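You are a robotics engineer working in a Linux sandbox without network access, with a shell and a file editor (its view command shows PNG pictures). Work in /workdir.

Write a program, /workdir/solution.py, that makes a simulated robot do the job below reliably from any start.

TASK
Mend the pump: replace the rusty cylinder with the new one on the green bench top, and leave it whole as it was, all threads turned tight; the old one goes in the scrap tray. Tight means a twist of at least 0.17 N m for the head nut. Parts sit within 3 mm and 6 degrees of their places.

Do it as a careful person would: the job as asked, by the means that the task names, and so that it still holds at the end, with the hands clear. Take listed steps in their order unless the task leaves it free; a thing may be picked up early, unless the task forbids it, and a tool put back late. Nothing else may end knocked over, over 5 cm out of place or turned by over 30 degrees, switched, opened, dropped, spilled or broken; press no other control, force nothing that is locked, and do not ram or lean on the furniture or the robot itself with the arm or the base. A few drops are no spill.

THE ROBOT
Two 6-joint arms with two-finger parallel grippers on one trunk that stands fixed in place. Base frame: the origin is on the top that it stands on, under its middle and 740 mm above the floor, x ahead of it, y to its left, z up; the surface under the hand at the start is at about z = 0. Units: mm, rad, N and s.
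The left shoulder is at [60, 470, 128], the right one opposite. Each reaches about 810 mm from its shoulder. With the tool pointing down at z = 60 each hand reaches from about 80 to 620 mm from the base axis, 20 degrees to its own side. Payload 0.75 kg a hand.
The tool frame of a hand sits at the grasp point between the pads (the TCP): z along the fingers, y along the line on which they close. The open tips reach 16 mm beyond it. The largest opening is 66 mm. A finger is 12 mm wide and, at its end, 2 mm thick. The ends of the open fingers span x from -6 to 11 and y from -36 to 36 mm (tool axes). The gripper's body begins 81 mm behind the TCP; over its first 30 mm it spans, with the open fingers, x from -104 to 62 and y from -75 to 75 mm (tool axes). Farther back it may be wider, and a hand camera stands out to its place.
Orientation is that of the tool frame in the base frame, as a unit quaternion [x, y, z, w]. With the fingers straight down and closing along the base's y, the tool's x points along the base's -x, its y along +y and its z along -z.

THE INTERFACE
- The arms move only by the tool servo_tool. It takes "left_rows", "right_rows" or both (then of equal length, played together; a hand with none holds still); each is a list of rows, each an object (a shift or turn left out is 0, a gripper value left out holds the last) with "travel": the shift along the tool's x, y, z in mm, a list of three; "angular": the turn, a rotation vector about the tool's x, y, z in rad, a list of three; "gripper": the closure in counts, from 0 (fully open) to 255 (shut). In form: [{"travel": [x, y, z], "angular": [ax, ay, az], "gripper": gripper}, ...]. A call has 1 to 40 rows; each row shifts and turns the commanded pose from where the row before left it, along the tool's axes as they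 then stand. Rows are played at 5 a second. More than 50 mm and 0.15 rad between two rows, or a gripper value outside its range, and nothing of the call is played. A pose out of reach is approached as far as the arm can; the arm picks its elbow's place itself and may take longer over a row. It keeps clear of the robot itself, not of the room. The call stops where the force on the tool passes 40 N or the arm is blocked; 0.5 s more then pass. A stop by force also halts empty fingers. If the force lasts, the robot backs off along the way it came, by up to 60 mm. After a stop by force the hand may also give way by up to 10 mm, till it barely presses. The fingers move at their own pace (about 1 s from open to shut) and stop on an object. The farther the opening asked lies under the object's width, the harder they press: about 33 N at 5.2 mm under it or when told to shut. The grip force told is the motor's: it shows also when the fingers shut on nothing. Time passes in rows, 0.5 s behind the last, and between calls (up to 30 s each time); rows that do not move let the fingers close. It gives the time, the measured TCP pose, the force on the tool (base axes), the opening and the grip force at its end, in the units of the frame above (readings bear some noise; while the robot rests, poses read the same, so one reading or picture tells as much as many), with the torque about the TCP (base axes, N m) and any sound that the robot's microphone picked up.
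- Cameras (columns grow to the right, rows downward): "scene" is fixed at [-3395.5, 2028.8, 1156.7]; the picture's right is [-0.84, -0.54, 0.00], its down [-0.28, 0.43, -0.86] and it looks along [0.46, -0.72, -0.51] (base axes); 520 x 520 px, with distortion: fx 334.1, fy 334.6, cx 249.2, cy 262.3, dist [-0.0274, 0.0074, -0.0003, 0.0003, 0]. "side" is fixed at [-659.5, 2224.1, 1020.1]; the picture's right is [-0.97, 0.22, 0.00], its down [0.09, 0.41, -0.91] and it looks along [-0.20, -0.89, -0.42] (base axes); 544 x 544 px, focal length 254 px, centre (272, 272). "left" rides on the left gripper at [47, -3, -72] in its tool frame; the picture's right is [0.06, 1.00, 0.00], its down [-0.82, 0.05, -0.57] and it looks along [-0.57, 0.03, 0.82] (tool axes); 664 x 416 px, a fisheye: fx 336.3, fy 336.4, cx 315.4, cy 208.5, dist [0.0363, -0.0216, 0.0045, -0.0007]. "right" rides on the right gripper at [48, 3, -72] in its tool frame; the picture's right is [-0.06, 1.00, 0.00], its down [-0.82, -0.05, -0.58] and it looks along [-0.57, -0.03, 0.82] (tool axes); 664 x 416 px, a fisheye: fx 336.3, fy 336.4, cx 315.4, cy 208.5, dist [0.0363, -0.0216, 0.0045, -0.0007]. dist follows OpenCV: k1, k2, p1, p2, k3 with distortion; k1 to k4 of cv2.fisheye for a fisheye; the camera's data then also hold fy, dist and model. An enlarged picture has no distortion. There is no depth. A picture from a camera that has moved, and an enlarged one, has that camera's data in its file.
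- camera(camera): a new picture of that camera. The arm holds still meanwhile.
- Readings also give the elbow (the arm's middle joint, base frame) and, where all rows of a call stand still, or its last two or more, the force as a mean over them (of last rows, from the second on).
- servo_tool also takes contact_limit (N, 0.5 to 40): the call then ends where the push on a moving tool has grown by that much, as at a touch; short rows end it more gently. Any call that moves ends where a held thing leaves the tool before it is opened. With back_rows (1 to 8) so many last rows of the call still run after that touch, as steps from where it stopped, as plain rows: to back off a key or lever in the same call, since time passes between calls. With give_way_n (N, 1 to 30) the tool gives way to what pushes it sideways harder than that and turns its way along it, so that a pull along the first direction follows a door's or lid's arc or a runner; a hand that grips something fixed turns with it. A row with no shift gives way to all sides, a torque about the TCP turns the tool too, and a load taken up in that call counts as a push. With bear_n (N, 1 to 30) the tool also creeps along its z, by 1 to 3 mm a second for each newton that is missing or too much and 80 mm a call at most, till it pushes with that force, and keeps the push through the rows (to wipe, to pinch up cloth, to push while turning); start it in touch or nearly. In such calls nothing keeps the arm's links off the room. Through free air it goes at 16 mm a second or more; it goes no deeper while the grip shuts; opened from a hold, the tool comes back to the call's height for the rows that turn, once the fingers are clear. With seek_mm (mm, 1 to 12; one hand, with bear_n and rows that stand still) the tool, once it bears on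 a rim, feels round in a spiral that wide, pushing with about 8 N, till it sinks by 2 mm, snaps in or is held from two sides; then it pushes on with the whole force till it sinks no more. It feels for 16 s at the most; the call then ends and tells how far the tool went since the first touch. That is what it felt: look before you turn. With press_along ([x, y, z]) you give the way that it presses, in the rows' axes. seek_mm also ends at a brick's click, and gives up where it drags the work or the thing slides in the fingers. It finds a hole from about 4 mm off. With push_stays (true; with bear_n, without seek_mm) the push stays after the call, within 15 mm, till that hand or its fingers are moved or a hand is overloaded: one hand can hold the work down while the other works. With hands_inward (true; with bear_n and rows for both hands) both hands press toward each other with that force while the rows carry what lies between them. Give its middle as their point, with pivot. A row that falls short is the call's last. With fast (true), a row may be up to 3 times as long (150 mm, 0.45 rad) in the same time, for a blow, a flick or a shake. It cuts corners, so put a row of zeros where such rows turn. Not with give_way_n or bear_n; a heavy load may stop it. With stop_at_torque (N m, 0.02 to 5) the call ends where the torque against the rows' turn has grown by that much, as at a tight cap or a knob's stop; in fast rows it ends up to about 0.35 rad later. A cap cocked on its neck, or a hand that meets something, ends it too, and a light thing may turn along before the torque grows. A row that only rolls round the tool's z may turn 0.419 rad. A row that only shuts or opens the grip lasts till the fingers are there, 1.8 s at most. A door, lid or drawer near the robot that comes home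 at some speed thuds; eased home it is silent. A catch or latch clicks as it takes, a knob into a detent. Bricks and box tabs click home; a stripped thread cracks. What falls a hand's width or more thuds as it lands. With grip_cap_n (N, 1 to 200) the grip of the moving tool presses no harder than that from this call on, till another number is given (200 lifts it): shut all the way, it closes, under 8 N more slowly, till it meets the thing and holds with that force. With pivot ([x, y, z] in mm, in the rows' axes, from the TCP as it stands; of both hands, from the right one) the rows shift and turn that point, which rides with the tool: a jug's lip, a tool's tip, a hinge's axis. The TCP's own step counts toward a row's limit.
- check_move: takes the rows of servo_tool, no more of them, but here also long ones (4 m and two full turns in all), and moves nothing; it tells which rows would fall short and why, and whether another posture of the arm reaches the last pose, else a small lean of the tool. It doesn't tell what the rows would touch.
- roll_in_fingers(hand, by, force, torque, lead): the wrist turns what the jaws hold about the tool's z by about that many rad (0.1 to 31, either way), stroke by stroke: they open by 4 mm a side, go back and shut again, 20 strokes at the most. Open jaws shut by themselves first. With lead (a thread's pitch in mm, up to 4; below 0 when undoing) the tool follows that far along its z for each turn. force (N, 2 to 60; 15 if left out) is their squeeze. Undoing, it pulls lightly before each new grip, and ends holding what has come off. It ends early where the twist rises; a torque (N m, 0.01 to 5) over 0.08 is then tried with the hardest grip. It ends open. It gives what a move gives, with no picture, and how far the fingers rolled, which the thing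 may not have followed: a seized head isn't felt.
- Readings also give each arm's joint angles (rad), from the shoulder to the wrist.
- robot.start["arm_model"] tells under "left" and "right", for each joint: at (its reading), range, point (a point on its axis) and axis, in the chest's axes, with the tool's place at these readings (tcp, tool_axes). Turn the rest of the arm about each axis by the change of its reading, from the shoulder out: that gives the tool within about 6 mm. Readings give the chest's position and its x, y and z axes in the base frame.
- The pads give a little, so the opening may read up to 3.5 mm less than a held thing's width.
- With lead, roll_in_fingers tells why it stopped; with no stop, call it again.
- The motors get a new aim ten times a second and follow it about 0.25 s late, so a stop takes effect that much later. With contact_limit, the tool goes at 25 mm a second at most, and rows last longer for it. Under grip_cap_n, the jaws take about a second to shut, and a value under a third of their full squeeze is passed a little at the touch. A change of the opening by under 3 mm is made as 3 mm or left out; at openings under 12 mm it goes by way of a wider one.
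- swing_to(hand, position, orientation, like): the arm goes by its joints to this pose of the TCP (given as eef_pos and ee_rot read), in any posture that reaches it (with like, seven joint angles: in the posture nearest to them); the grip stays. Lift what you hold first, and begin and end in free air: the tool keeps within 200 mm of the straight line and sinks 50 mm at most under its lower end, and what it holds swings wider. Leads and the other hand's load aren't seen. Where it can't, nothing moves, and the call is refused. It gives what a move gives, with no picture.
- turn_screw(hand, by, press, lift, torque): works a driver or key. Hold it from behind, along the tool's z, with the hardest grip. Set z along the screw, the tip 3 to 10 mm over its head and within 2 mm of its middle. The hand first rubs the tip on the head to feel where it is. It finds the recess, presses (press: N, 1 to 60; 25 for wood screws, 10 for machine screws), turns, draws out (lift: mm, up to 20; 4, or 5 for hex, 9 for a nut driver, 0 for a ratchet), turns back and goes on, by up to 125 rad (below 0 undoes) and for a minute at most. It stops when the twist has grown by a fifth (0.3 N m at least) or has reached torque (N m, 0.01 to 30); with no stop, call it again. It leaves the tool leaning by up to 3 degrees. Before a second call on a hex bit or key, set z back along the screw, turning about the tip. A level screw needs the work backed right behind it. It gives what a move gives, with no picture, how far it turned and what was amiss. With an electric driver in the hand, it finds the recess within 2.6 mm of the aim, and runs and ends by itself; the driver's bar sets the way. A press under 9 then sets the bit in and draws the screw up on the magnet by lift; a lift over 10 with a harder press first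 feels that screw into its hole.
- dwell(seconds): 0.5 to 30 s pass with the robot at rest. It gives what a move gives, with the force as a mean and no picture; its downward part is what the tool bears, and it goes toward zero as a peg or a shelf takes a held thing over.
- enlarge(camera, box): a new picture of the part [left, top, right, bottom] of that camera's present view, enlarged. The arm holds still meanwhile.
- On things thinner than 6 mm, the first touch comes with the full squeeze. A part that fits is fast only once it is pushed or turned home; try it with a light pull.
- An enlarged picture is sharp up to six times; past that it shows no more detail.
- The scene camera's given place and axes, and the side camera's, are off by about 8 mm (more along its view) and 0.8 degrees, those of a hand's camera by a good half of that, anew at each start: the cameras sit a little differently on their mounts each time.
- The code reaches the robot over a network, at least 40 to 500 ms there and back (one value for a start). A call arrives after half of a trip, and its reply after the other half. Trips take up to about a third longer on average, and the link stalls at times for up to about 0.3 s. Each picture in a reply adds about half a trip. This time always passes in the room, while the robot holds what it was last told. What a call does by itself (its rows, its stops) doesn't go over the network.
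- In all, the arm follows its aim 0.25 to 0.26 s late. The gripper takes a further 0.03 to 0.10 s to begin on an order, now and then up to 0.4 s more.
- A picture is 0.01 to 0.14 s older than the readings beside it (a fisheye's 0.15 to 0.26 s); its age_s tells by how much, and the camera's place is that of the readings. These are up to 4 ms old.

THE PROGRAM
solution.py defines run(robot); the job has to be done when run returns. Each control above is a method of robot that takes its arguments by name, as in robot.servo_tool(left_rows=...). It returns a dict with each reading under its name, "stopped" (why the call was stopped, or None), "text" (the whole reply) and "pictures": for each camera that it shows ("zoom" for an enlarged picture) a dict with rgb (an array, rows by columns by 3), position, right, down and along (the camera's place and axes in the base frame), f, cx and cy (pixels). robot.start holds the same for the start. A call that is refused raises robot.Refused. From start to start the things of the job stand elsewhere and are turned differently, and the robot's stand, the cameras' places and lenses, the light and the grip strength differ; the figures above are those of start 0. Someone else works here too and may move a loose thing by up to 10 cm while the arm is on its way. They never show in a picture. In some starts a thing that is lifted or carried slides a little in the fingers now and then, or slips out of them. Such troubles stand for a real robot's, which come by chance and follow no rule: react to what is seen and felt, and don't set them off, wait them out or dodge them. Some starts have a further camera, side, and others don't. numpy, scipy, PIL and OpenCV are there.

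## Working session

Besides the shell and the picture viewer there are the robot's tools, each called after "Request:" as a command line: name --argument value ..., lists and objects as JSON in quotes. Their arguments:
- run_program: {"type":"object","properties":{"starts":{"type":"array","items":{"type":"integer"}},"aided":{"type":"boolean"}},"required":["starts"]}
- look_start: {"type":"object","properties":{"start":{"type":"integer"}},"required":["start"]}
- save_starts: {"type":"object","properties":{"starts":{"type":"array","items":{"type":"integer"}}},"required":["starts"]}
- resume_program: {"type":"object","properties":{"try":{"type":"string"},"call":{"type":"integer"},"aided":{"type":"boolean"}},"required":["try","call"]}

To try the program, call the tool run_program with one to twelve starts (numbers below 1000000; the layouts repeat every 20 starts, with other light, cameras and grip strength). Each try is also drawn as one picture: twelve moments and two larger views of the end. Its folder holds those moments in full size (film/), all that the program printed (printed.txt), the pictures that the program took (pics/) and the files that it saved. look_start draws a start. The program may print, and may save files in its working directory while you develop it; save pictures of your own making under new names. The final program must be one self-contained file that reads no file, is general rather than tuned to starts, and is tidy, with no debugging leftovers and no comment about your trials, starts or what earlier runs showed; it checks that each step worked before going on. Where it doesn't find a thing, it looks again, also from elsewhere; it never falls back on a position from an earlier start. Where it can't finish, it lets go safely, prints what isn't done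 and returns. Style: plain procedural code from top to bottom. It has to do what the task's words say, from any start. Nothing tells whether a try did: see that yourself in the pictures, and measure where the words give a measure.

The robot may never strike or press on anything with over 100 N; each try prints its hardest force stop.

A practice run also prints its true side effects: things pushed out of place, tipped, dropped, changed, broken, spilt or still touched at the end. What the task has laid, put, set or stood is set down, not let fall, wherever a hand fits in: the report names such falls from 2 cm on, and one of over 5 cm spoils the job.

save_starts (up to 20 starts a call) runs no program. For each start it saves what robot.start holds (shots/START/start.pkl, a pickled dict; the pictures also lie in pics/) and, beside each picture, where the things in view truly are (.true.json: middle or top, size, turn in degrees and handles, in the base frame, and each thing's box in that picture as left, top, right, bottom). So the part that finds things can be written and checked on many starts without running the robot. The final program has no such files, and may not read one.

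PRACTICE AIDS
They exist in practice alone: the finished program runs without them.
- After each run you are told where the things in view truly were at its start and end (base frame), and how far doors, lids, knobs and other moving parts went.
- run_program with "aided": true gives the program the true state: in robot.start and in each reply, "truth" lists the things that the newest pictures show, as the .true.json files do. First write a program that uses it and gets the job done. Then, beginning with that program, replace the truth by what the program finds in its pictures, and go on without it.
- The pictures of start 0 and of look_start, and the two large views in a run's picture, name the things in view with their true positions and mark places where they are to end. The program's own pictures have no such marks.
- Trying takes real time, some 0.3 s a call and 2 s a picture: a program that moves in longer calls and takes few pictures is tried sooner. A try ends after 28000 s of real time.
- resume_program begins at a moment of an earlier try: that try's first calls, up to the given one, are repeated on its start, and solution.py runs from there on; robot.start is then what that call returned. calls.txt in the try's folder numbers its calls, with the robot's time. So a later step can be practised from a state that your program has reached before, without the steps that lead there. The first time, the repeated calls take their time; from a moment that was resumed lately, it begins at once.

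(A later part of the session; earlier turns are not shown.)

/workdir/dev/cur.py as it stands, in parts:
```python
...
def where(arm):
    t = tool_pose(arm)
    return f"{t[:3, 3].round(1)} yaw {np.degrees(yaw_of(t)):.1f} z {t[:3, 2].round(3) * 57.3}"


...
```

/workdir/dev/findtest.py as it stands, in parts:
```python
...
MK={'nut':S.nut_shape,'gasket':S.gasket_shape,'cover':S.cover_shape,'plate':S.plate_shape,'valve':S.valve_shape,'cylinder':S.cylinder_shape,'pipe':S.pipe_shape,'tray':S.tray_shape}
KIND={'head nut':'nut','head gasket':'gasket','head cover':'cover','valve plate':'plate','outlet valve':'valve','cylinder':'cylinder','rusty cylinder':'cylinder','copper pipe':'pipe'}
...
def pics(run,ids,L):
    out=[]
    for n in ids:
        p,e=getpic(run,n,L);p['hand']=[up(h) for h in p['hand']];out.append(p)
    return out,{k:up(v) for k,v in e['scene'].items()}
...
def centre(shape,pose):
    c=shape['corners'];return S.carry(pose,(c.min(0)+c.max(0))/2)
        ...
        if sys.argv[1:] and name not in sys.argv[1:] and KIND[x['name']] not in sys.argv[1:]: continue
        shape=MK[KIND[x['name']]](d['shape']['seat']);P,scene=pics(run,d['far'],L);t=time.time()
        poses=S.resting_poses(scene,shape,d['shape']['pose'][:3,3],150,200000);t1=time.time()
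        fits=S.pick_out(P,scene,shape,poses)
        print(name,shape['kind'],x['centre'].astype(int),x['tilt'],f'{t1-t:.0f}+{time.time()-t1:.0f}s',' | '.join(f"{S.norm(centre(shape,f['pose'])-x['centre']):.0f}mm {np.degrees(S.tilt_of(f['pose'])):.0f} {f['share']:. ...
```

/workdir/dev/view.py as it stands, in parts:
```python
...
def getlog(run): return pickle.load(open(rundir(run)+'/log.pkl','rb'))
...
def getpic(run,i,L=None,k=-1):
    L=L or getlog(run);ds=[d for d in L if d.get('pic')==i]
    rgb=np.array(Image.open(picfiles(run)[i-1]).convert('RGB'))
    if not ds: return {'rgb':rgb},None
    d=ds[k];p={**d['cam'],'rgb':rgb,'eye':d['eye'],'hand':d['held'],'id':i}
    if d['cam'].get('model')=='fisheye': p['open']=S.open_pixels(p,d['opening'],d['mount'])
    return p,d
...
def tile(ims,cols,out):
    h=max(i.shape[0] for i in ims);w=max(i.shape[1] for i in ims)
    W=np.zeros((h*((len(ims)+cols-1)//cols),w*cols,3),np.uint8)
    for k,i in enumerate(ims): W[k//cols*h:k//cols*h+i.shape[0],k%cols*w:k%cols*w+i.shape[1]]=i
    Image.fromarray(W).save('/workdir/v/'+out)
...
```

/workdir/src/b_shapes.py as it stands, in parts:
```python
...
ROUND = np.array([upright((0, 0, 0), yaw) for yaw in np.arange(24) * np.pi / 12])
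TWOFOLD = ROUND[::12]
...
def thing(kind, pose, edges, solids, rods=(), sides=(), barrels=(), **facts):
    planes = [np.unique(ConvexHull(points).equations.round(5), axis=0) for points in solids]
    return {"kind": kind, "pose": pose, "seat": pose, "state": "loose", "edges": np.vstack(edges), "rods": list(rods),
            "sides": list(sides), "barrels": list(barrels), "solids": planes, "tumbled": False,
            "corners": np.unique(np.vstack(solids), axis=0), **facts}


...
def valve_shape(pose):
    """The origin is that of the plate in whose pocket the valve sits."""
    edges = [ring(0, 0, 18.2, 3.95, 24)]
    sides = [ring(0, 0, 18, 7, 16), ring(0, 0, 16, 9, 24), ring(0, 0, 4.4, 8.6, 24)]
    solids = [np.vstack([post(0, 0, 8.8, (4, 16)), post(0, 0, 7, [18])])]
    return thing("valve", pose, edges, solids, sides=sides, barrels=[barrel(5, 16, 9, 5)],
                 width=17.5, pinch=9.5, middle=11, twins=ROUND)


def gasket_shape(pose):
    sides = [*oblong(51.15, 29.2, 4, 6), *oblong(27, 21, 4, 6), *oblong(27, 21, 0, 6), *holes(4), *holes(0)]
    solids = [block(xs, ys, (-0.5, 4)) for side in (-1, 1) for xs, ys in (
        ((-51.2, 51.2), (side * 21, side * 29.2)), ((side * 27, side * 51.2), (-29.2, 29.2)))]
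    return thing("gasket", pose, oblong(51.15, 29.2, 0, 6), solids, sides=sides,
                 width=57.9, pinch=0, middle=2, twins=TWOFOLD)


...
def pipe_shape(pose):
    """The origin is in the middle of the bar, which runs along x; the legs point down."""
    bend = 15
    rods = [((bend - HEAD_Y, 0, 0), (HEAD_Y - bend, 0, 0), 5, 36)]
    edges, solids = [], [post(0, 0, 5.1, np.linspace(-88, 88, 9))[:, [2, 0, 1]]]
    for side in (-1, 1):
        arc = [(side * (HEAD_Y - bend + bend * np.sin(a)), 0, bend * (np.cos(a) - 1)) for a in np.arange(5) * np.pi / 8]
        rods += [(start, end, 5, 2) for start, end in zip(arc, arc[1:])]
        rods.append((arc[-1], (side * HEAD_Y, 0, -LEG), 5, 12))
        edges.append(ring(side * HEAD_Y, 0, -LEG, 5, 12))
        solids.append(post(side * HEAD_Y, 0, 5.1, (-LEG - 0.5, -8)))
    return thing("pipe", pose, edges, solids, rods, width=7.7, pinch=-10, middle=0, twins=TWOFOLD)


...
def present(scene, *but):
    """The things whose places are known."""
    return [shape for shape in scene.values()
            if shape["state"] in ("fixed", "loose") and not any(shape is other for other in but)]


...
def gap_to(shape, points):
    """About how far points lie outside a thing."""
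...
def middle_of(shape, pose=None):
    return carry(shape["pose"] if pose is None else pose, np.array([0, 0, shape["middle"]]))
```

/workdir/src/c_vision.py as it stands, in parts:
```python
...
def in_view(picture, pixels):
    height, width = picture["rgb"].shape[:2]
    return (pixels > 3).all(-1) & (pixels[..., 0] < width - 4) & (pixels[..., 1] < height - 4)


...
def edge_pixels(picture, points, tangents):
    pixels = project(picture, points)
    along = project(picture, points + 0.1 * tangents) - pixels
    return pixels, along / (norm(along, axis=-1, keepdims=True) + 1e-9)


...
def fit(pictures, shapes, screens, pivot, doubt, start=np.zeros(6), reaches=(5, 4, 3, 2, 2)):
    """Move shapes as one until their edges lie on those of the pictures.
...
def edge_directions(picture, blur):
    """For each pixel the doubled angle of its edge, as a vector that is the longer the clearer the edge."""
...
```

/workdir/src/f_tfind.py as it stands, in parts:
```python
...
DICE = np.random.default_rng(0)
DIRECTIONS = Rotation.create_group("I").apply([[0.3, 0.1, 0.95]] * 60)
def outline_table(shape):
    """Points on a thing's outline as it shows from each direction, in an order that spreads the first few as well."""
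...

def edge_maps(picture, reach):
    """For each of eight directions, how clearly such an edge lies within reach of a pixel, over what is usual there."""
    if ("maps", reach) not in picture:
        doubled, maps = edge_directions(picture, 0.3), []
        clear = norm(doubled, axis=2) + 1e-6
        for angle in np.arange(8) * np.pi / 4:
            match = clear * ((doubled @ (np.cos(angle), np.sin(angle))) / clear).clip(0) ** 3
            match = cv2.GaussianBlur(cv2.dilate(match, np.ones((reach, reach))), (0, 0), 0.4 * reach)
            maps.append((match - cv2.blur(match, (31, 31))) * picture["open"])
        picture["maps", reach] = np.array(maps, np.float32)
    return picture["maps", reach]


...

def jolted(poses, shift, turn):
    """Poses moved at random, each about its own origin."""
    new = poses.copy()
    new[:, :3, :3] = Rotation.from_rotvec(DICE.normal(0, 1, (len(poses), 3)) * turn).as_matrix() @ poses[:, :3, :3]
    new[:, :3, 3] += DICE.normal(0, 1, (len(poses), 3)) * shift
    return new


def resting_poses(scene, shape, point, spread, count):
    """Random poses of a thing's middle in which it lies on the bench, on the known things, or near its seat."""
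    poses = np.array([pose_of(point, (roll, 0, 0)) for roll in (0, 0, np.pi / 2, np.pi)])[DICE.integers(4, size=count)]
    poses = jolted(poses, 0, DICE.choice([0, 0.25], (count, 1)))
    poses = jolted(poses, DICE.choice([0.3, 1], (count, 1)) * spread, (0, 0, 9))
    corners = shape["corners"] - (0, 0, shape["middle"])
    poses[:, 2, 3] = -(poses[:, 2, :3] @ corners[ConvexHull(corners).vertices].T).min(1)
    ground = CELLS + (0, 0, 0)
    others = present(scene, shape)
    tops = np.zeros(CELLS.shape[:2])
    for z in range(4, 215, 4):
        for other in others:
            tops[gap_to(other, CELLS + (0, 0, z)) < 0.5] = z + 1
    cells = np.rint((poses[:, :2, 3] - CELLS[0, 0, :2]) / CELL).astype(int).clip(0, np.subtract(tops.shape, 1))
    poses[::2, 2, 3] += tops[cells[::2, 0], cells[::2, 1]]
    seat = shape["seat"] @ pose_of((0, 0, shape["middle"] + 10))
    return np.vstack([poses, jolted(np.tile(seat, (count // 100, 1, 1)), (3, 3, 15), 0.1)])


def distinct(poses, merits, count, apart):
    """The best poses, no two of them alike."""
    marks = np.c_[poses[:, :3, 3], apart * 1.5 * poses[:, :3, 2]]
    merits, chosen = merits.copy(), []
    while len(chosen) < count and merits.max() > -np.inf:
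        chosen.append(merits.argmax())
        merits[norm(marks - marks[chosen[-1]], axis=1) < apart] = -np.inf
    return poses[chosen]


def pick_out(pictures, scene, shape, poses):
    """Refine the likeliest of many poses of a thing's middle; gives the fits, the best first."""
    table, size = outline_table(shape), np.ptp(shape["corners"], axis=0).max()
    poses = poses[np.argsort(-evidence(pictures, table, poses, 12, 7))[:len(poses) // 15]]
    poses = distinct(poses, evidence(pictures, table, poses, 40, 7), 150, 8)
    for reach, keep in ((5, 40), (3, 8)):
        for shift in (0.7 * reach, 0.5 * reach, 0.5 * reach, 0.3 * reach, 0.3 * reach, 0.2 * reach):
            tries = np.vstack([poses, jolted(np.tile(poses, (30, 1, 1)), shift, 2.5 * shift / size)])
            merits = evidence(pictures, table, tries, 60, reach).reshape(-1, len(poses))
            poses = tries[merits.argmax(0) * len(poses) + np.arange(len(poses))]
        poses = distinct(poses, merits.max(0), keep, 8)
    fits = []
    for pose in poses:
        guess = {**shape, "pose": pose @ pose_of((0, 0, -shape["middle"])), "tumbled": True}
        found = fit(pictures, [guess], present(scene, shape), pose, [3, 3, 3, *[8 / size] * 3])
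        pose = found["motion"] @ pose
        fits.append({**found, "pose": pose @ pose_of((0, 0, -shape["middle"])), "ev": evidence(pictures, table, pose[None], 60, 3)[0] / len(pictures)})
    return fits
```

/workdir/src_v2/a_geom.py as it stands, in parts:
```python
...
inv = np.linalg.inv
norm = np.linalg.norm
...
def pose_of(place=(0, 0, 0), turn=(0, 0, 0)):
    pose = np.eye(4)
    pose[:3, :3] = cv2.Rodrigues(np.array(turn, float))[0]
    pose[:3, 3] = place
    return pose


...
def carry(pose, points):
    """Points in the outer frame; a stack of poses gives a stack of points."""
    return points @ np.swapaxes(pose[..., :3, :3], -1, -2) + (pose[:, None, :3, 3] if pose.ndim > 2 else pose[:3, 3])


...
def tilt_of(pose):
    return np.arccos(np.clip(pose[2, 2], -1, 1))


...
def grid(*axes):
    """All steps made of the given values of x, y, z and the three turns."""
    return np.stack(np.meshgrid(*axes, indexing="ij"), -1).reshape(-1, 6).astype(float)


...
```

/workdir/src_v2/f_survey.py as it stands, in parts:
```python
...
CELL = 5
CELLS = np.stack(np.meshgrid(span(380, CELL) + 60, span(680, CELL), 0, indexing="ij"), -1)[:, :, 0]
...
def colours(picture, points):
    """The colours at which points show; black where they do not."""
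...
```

```bash
cd /workdir; python3 - <<'E'
p='src/f_tfind.py';s=open(p).read()
a=s.index('def edge_maps');b=s.index('def jolted')
s=s[:a]+'''def edge_maps(picture, reach, warm):
    """For each of eight directions, how clearly such an edge lies within reach of a pixel, over what is usual there."""
    if ("maps", reach, warm) not in picture:
        doubled, maps = edge_directions(picture, 0.3), []
        red, green, blue = np.moveaxis(cv2.blur(picture["rgb"], (3, 3)).astype(float), -1, 0)
        if warm:
            doubled = doubled * cv2.dilate(1.0 * (blue < 0.5 * red - 8) * (red > 0.9 * green), np.ones((7, 7)))[..., None]
        clear = norm(doubled, axis=2) + 1e-6
        for angle in np.arange(8) * np.pi / 4:
            match = clear * ((doubled @ (np.cos(angle), np.sin(angle))) / clear).clip(0) ** 3
            match = cv2.GaussianBlur(cv2.dilate(match, np.ones((reach, reach))), (0, 0), 0.4 * reach)
            maps.append((match - cv2.blur(match, (31, 31))) * picture["open"])
        picture["maps", reach, warm] = np.array(maps, np.float32)
    return picture["maps", reach, warm]


def evidence(pictures, shape, poses, count, reach):
    """How well the pictures bear out each of many poses of a thing's middle."""
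    total = []
    for part in np.array_split(poses, 1 + len(poses) * count // 100000):
        total.append(np.zeros(len(part)))
        for picture in pictures:
            view = (inv(picture["eye"]) @ part).astype(np.float32)
            towards = np.einsum("nji,nj->ni", view[:, :3, :3], -view[:, :3, 3])
            edges = shape["table"][(towards @ DIRECTIONS.T).argmax(1), :count]
            pixels, along = edge_pixels(picture, carry(view, edges[..., :3]), edges[..., 3:] @ view[:, :3, :3].mT)
            seen = in_view(picture, pixels)
            column, row = np.moveaxis(np.rint(pixels * seen[..., None]).astype(int), -1, 0)
            direction = np.rint(np.arctan2(along[..., 1], along[..., 0]) * 8 / np.pi).astype(int) % 8
            total[-1] += (edge_maps(picture, reach, "warm" in shape)[direction, row, column] * seen).mean(1)
    return np.concatenate(total)


'''+s[b:]
a=s.index('def resting_poses');b=s.index('def distinct')
s=s[:a]+'''def ledges(shape):
    """Points on the upper sides of a thing."""
    corners = carry(shape["pose"], shape["corners"])
    points = grid(*map(np.arange, corners.min(0), corners.max(0) + 1, (CELL, CELL, 3)), 0, 0, 0)[:, :3]
    return points[(gap_to(shape, points) < 1) & (gap_to(shape, points + (0, 0, 3)) >= 1)]


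def resting_poses(scene, shape, point, spread):
    """Random poses of a thing's middle in which it lies near a point, on the bench or on the known things."""
    count = int(20000 + 1200 * spread)
    feet = np.vstack([CELLS.reshape(-1, 3), *map(ledges, present(scene, shape))])
    odds = (1 + (norm((feet - point)[:, :2], axis=1) / spread) ** 2) ** -3
    feet = DICE.choice(feet, count, p=odds / odds.sum())
    poses = np.array([pose_of(turn=(roll, 0, 0)) for roll in (0, 0, np.pi / 2, np.pi)])[DICE.integers(4, size=count)]
    poses = jolted(jolted(poses, 0, DICE.choice([0, 0.25], (count, 1))), (2, 2, 0), (0, 0, 9))
    corners = shape["corners"][ConvexHull(shape["corners"]).vertices] - (0, 0, shape["middle"])
    depth = -(poses[:, 2, :3] @ corners.T).min(1) * np.where(feet[:, 2] > 30, DICE.uniform(0.1, 1.2, count), 1)
    poses[:, :3, 3] += feet + np.outer(depth, (0, 0, 1))
    return poses


def seated_poses(shape):
    """Random poses of a part's middle on or just above its seat."""
    return jolted(np.tile(shape["seat"] @ pose_of((0, 0, shape["middle"] + 8)), (2000, 1, 1)), (3, 3, 15), 0.1)


'''+s[b:]
a=s.index('def pick_out')
s=s[:a]+'''def pick_out(pictures, scene, shape, poses):
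    """Refine the likeliest of many poses of a thing's middle; gives the fits, the best first."""
    others, size = present(scene, shape), np.ptp(shape["corners"], axis=0).max()
    shape = {**shape, "table": outline_table(shape), "tumbled": True}
    taken = np.array([middle_of(other) for other in others if other["kind"] == shape["kind"]] + [(0, 0, 50)])
    poses = poses[norm(poses[:, None, :3, 3] - taken, axis=2).min(1) > 18]
    poses = poses[np.argsort(-evidence(pictures, shape, poses, 12, 7))[:len(poses) // 15]]
    poses = distinct(poses, evidence(pictures, shape, poses, 40, 7), 150, 8)
    for reach, keep in ((5, 40), (3, 8)):
        for shift in np.array([0.7, 0.5, 0.5, 0.3, 0.3, 0.2]) * reach:
            tries = np.vstack([poses, jolted(np.tile(poses, (30, 1, 1)), shift, 2.5 * shift / size)])
            merits = evidence(pictures, shape, tries, 60, reach).reshape(-1, len(poses))
            poses = tries[merits.argmax(0) * len(poses) + np.arange(len(poses))]
        poses = distinct(poses, merits.max(0), keep, 8)
    fits = []
    for pose in poses:
        shape["pose"] = pose @ pose_of((0, 0, -shape["middle"]))
        found = fit(pictures, [shape], others, pose, [3, 3, 3, *[8 / size] * 3])
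        found.update(pose=found["motion"] @ shape["pose"], merit=found["count"] * (found["share"] - 0.4))
        if norm(middle_of(shape, found["pose"]) - taken, axis=1).min() > 12:
            fits.append(found)
    return sorted(fits, key=lambda found: -found["merit"])


'''
open(p,'w').write(s)
p='src/b_shapes.py';s=open(p).read()
s=s.replace('width=17.5, pinch=9.5, middle=11, twins=ROUND)','width=17.5, pinch=9.5, middle=11, twins=ROUND, warm=True)')
s=s.replace('width=57.9, pinch=0, middle=2, twins=TWOFOLD)','width=57.9, pinch=0, middle=2, twins=TWOFOLD, warm=True)')
s=s.replace('width=7.7, pinch=-10, middle=0, twins=TWOFOLD)','width=7.7, pinch=-10, middle=0, twins=TWOFOLD, warm=True)')
open(p,'w').write(s)
p='dev/findtest.py';s=open(p).read()
a=s.index("        shape=MK[KIND")
s=s[:a]+'''        shape=MK[KIND[x['name']]](d['shape']['seat']);P,scene=pics(run,d['far'],L);t=time.time()
        if x['name'].startswith('rusty'): shape['warm']=True
        poses=np.vstack([S.resting_poses(scene,shape,d['shape']['pose'][:3,3],220),S.seated_poses(shape)])
        fits=S.pick_out(P,scene,shape,poses)
        show=lambda fits:' | '.join(f"{S.norm(centre(shape,f['pose'])-x['centre']):.0f}mm {np.degrees(S.tilt_of(f['pose'])):.0f} {f['share']:.2f} {f['count']}" for f in fits)
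        near=d.get(f'near{k}',d.get('near0'));txt=''
        if near:
            N,_=pics(run,near,L)
            txt='NEAR '+show(S.pick_out(N,scene,shape,np.vstack([S.resting_poses(scene,shape,x['centre'],8),*([S.jolted(np.tile(fits[0]['pose']@S.pose_of((0,0,shape['middle'])),(500,1,1)),2,.05)] if fits and S.norm(centre(shape,fits[0]['pose'])-x['centre'])<20 else [])]))[:2])
        print(name,shape['kind'],x['tilt'],f'{time.time()-t:.0f}s',show(fits[:2]),txt,flush=True)
'''
open(p,'w').write(s)
E
./build.sh dev/empty.py; cd dev; export OMP_NUM_THREADS=1 OPENBLAS_NUM_THREADS=1; (python3 findtest.py nut pipe valve > /tmp/a.txt 2>&1 &  python3 findtest.py gasket cover plate cylinder > /tmp/b.txt 2>&1; wait); cat /tmp/a.txt /tmp/b.txt
```

```text
0.0 pipe 90 7s 1mm 91 0.65 239 | 6mm 92 0.60 217 
1.0 nut 0 9s 2mm 5 0.81 276 | 9mm 172 0.56 261 NEAR 2mm 1 0.83 109 | 10mm 163 0.46 87
2.0 nut 0 9s 1mm 7 0.80 273 | 115mm 104 0.57 281 NEAR 2mm 2 0.77 165 | 9mm 173 0.46 126
4.0 pipe 109 7s 2mm 108 0.56 315 | 342mm 91 0.56 214 
5.0 nut 0 7s 2mm 7 0.85 256 | 249mm 102 0.60 237 
6.0 nut 180 9s 1mm 178 0.78 363 | 7mm 19 0.68 252 NEAR 1mm 179 0.81 227 | 6mm 10 0.50 112
8.0 pipe 0 6s 234mm 59 0.53 125 | 107mm 35 0.54 89 NEAR 34mm 28 0.43 121 | 48mm 24 0.39 121
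9.0 nut 180 7s 1mm 176 0.82 232 | 2mm 159 0.78 214 
10.0 nut 180 7s 1mm 179 0.71 297 | 1mm 163 0.62 257 
11.0 pipe 93 7s 2mm 90 0.79 409 | 32mm 33 0.67 290 
12.0 nut 24 9s 1mm 22 0.79 357 | 319mm 40 0.76 218 NEAR 1mm 22 0.76 174 | 5mm 19 0.60 121
13.0 pipe 0 10s 0mm 0 0.73 437 | 5mm 11 0.51 327 NEAR 1mm 0 0.71 254 | 34mm 26 0.42 130
14.0 nut 65 9s 1mm 64 0.74 377 | 2mm 154 0.52 241 NEAR 1mm 66 0.74 187 | 7mm 120 0.47 136
15.0 nut 0 8s 2mm 9 0.84 288 | 76mm 62 0.69 340 NEAR 1mm 1 0.74 155 | 9mm 177 0.46 125
16.0 pipe 0 9s 1mm 0 0.69 385 | 14mm 17 0.57 291 NEAR 1mm 1 0.72 226 | 154mm 16 0.00 0
17.0 nut 180 9s 1mm 177 0.83 379 | 9mm 6 0.78 265 NEAR 0mm 180 0.84 219 | 1mm 67 0.59 158
18.0 nut 0 9s 222mm 179 0.83 379 | 0mm 4 0.78 362 NEAR 0mm 2 0.80 192 | 44mm 164 0.58 77
19.0 pipe 90 5s 195mm 98 0.91 86 | 164mm 42 0.61 78 NEAR 2mm 93 0.62 285 | 6mm 88 0.51 232
21.0 nut 0 9s 1mm 5 0.89 334 | 9mm 172 0.61 278 NEAR 1mm 2 0.86 190 | 9mm 175 0.48 133
23.1 valve 90 7s 177mm 30 0.60 262 | 2mm 158 0.69 130 
29.0 nut 0 9s 3mm 8 0.79 279 | 7mm 171 0.55 255 NEAR 1mm 4 0.80 167 | 7mm 142 0.38 106
30.1 valve 90 9s 2mm 34 0.52 137 | 354mm 149 0.79 41 NEAR 1mm 93 0.65 126 | 2mm 135 0.50 72
34.1 valve 90 7s 315mm 148 0.79 161 | 4mm 99 0.63 140 
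38.1 valve 0 9s 1mm 3 0.71 306 | 2mm 177 0.77 187 NEAR 1mm 2 0.72 186 | 2mm 178 0.70 106
41.1 valve 180 9s 1mm 177 0.83 175 | 303mm 66 0.72 108 NEAR 1mm 178 0.69 102 | 5mm 133 0.39 58
3.0 gasket 0 10s 181mm 50 0.70 140 | 174mm 65 0.53 168 NEAR 47mm 131 0.64 36 | 134mm 76 0.62 21
3.1 cover 0 10s 1mm 0 0.82 962 | 190mm 1 0.83 685 NEAR 1mm 0 0.66 428 | 5mm 179 0.55 280
7.0 gasket 0 10s 180mm 147 0.62 148 | 178mm 39 0.57 169 NEAR 55mm 69 0.77 48 | 52mm 113 0.68 26
7.1 cover 0 10s 0mm 0 0.82 935 | 191mm 1 0.85 569 NEAR 0mm 0 0.82 576 | 5mm 180 0.58 315
22.0 gasket 0 10s 1mm 179 0.57 363 | 1mm 1 0.53 419 NEAR 1mm 178 0.47 168 | 1mm 1 0.42 191
22.1 cover 25 10s 0mm 25 0.92 1085 | 5mm 155 0.80 722 NEAR 1mm 25 0.85 632 | 5mm 155 0.68 393
23.0 plate 0 9s 1mm 1 0.88 704 | 1mm 0 0.87 676 NEAR 0mm 0 0.82 432 | 0mm 180 0.80 396
24.0 cylinder 0 8s 1mm 180 0.83 552 | 1mm 0 0.82 550 NEAR 1mm 0 0.72 293 | 1mm 180 0.72 284
25.0 cylinder 0 9s 1mm 180 0.65 530 | 0mm 1 0.61 499 NEAR 1mm 0 0.65 210 | 1mm 180 0.65 208
28.0 cylinder 0 10s 1mm 0 0.78 487 | 1mm 180 0.77 484 NEAR 1mm 180 0.76 345 | 1mm 0 0.79 310
30.0 plate 26 9s 1mm 25 0.73 636 | 1mm 155 0.74 577 NEAR 1mm 25 0.86 427 | 1mm 155 0.84 369
31.0 gasket 0 9s 1mm 1 0.87 693 | 1mm 179 0.88 562 NEAR 1mm 0 0.76 353 | 1mm 180 0.77 274
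31.1 cover 90 9s 1mm 91 0.67 630 | 5mm 91 0.57 593 NEAR 0mm 90 0.79 374 | 5mm 90 0.56 323
32.0 cylinder 90 9s 1mm 89 0.73 517 | 0mm 91 0.73 504 NEAR 1mm 90 0.86 299 | 1mm 90 0.82 288
33.0 cylinder 90 5s 3mm 92 0.66 287 | 2mm 88 0.65 282 
34.0 plate 11 10s 1mm 11 0.69 562 | 1mm 170 0.69 520 NEAR 1mm 12 0.62 327 | 1mm 168 0.59 292
35.0 gasket 0 10s 136mm 93 0.47 269 | 134mm 93 0.45 268 NEAR 45mm 136 0.17 50 | 32mm 175 0.27 101
35.1 cover 0 10s 1mm 1 0.72 888 | 6mm 179 0.58 555 NEAR 1mm 0 0.76 550 | 6mm 180 0.54 302
36.0 cylinder 16 9s 1mm 164 0.79 628 | 0mm 16 0.79 630 NEAR 1mm 16 0.78 345 | 1mm 164 0.75 329
37.0 cylinder 0 5s 1mm 1 0.75 246 | 1mm 179 0.74 245 NEAR 1mm 0 0.61 298 | 1mm 180 0.56 279
38.0 plate 0 10s 1mm 0 0.72 610 | 1mm 180 0.70 555 NEAR 0mm 0 0.86 419 | 0mm 180 0.82 373
39.0 gasket 12 10s 0mm 12 0.82 654 | 1mm 168 0.86 549 NEAR 1mm 12 0.83 395 | 0mm 168 0.84 311
39.1 cover 173 10s 1mm 173 0.85 642 | 5mm 7 0.58 549 NEAR 1mm 173 0.71 407 | 5mm 7 0.52 380
40.0 cylinder 180 9s 2mm 0 0.86 668 | 2mm 180 0.85 668 NEAR 1mm 180 0.74 341 | 1mm 0 0.74 340
41.0 plate 0 9s 1mm 1 0.75 650 | 1mm 179 0.75 604 NEAR 1mm 0 0.77 375 | 1mm 180 0.74 332
42.0 gasket 27 10s 143mm 79 0.55 183 | 143mm 79 0.55 173 NEAR 1mm 155 0.44 167 | 1mm 27 0.38 182
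42.1 cover 21 10s 1mm 20 0.72 887 | 5mm 160 0.56 541 NEAR 1mm 21 0.62 435 | 6mm 159 0.52 299
43.0 cylinder 10 9s 1mm 170 0.82 676 | 1mm 10 0.82 670 NEAR 0mm 170 0.84 405 | 0mm 10 0.82 396
```

```bash
cd /workdir/dev; cat maps.py | head -30; python3 - <<'E'
from view import *
import glob
for run in sorted(glob.glob('/workdir/runs/02[23]*'))+sorted(glob.glob('/workdir/runs/018*')):
    L=getlog(run);out=[]
    ids=[d['pic'] for d in L if d['kind']=='locate'][:12]
    for n in (ids[4],ids[10]):
        p,d=getpic(run,n,L)
        if 'open' not in p: continue
        c=S.colours(p,S.CELLS);r=np.maximum(abs(S.CELLS[...,0])-65,abs(S.CELLS[...,1])-170)
        c=c[(r>10)&(r<150)&c.any(-1)]+1
        m=np.median(c,0);out.append(f"{m.round().astype(int)} g/r {np.percentile(c[:,1]/c[:,0],[30,50,90]).round(2)} g/b {np.percentile(c[:,1]/c[:,2],[30,50,90]).round(2)}")
    print(run[-8:],*out,sep=' | ')
E
python3 view.py 023_start63 a.png 2 1 raw 5 6 7 13
```

```text
import sys; sys.path.insert(0,'/workdir/dev')
from view import *
ims=[]
for run in sys.argv[1:]:
    near,far=S.restore(rundir(run)+'/ck_survey.pkl',None)
    free=near['bench']['free'];im=np.dstack([near['bench']['known']*90,np.clip(free*3,0,255),(free==0)*120]).astype(np.uint8)
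    im=cv2.resize(im,None,fx=2.3,fy=2.3,interpolation=cv2.INTER_NEAREST)
    def px(p): return (int((p[1]-S.CELLS[0,0,1])/5*2.3),int((p[0]-S.CELLS[0,0,0])/5*2.3))
    for s in near['scene'].values():
        for c in S.carry(s['pose'],s['corners']): cv2.circle(im,px(c),1,(0,0,0))
    for a in (near,far): cv2.circle(im,px(S.carry(S.from_base(a,np.eye(4)),a['points'][0])),5,(255,0,0),-1)
    for e in getlog(run):
        if e['kind']=='drop':
            for x in e['truth']: cv2.circle(im,px(x['centre']),4,(255,255,255),-1)
    ims.append(np.ascontiguousarray(im[::-1,::-1]))
tile(ims,3,'a.png')
_start60 | [112 141 115] g/r [1.   1.08 1.4 ] g/b [1.04 1.21 1.26] | [101 116  96] g/r [0.98 1.   1.4 ] g/b [1.07 1.19 1.26]
_start61 | [ 83 117 101] g/r [1.07 1.46 1.51] g/b [1.09 1.18 1.22] | [ 71 106  88] g/r [1.05 1.47 1.52] g/b [1.09 1.18 1.22]
_start74 | [ 91 116  94] g/r [0.97 1.11 1.36] g/b [1.05 1.23 1.28] | [ 80 101  79] g/r [0.95 0.98 1.36] g/b [1.12 1.26 1.34]
_start75 | [110 147 116] g/r [1.   1.34 1.38] g/b [1.22 1.27 1.3 ] | [ 88 122  95] g/r [0.99 1.38 1.42] g/b [1.16 1.27 1.31]
_start76 | [ 95 127  95] g/r [1.02 1.33 1.36] g/b [1.26 1.32 1.37] | [ 78 102  76] g/r [0.97 1.32 1.36] g/b [1.23 1.32 1.4 ]
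_start77 | [ 90 107  82] g/r [0.93 0.97 1.31] g/b [1.08 1.24 1.35] | [ 85 108  82] g/r [0.94 0.96 1.32] g/b [1.1  1.26 1.35]
_start62 | [105 143 106] g/r [1.28 1.36 1.39] g/b [1.32 1.35 1.39] | [ 96 110  74] g/r [0.85 1.12 1.18] g/b [1.27 1.46 1.52]
_start63 | [ 88 113  80] g/r [0.96 1.28 1.31] g/b [1.28 1.38 1.45] | [ 87 110  80] g/r [0.92 1.26 1.3 ] g/b [1.2  1.33 1.41]
_start64 | [ 99 135 105] g/r [1.32 1.35 1.38] g/b [1.26 1.28 1.31] | [ 74 106  86] g/r [1.03 1.43 1.47] g/b [1.18 1.22 1.26]
_start65 | [123 159 125] g/r [1.   1.01 1.38] g/b [1.07 1.26 1.31] | [ 90 106  81] g/r [0.98 1.   1.41] g/b [1.11 1.24 1.33]
_start66 | [119 144 107] g/r [0.96 1.26 1.31] g/b [1.24 1.33 1.38] | [ 89 115  86] g/r [0.97 1.07 1.38] g/b [1.22 1.31 1.4 ]
_start67 | [ 87 113  82] g/r [1.28 1.3  1.33] g/b [1.35 1.37 1.41] | [ 83 111  82] g/r [0.97 1.33 1.36] g/b [1.3  1.34 1.39]
_start26 | [115 143 104] g/r [0.96 1.27 1.32] g/b [1.26 1.35 1.4 ] | [ 83 106  78] g/r [0.96 1.01 1.36] g/b [1.23 1.33 1.41]
_start27 | [105 143 108] g/r [1.35 1.37 1.39] g/b [1.29 1.31 1.38] | [ 81 110  83] g/r [0.98 1.35 1.38] g/b [1.26 1.3  1.36]
_start28 | [ 93 120  91] g/r [0.99 1.3  1.37] g/b [1.16 1.32 1.36] | [82 99 75] g/r [0.96 1.02 1.38] g/b [1.22 1.32 1.56]
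_start29 | [129 154 114] g/r [0.94 1.   1.29] g/b [1.13 1.33 1.4 ] | [ 95 113  82] g/r [0.91 0.93 1.29] g/b [1.19 1.33 1.54]
_start30 | [67 95 75] g/r [1.4  1.42 1.45] g/b [1.24 1.26 1.29] | [ 91 126 100] g/r [1.3  1.37 1.4 ] g/b [1.23 1.25 1.28]
_start31 | [ 87 124  96] g/r [1.41 1.43 1.45] g/b [1.28 1.3  1.32] | [104 141 107] g/r [1.32 1.35 1.37] g/b [1.29 1.31 1.35]
_start32 | [ 86 107  87] g/r [0.98 1.01 1.4 ] g/b [1.03 1.17 1.26] | [ 90 103  84] g/r [1.   1.05 1.47] g/b [1.03 1.17 1.33]
_start33 | [123 157 116] g/r [1.27 1.28 1.3 ] g/b [1.34 1.35 1.38] | [ 93 124  92] g/r [0.97 1.34 1.36] g/b [1.32 1.34 1.37]
```

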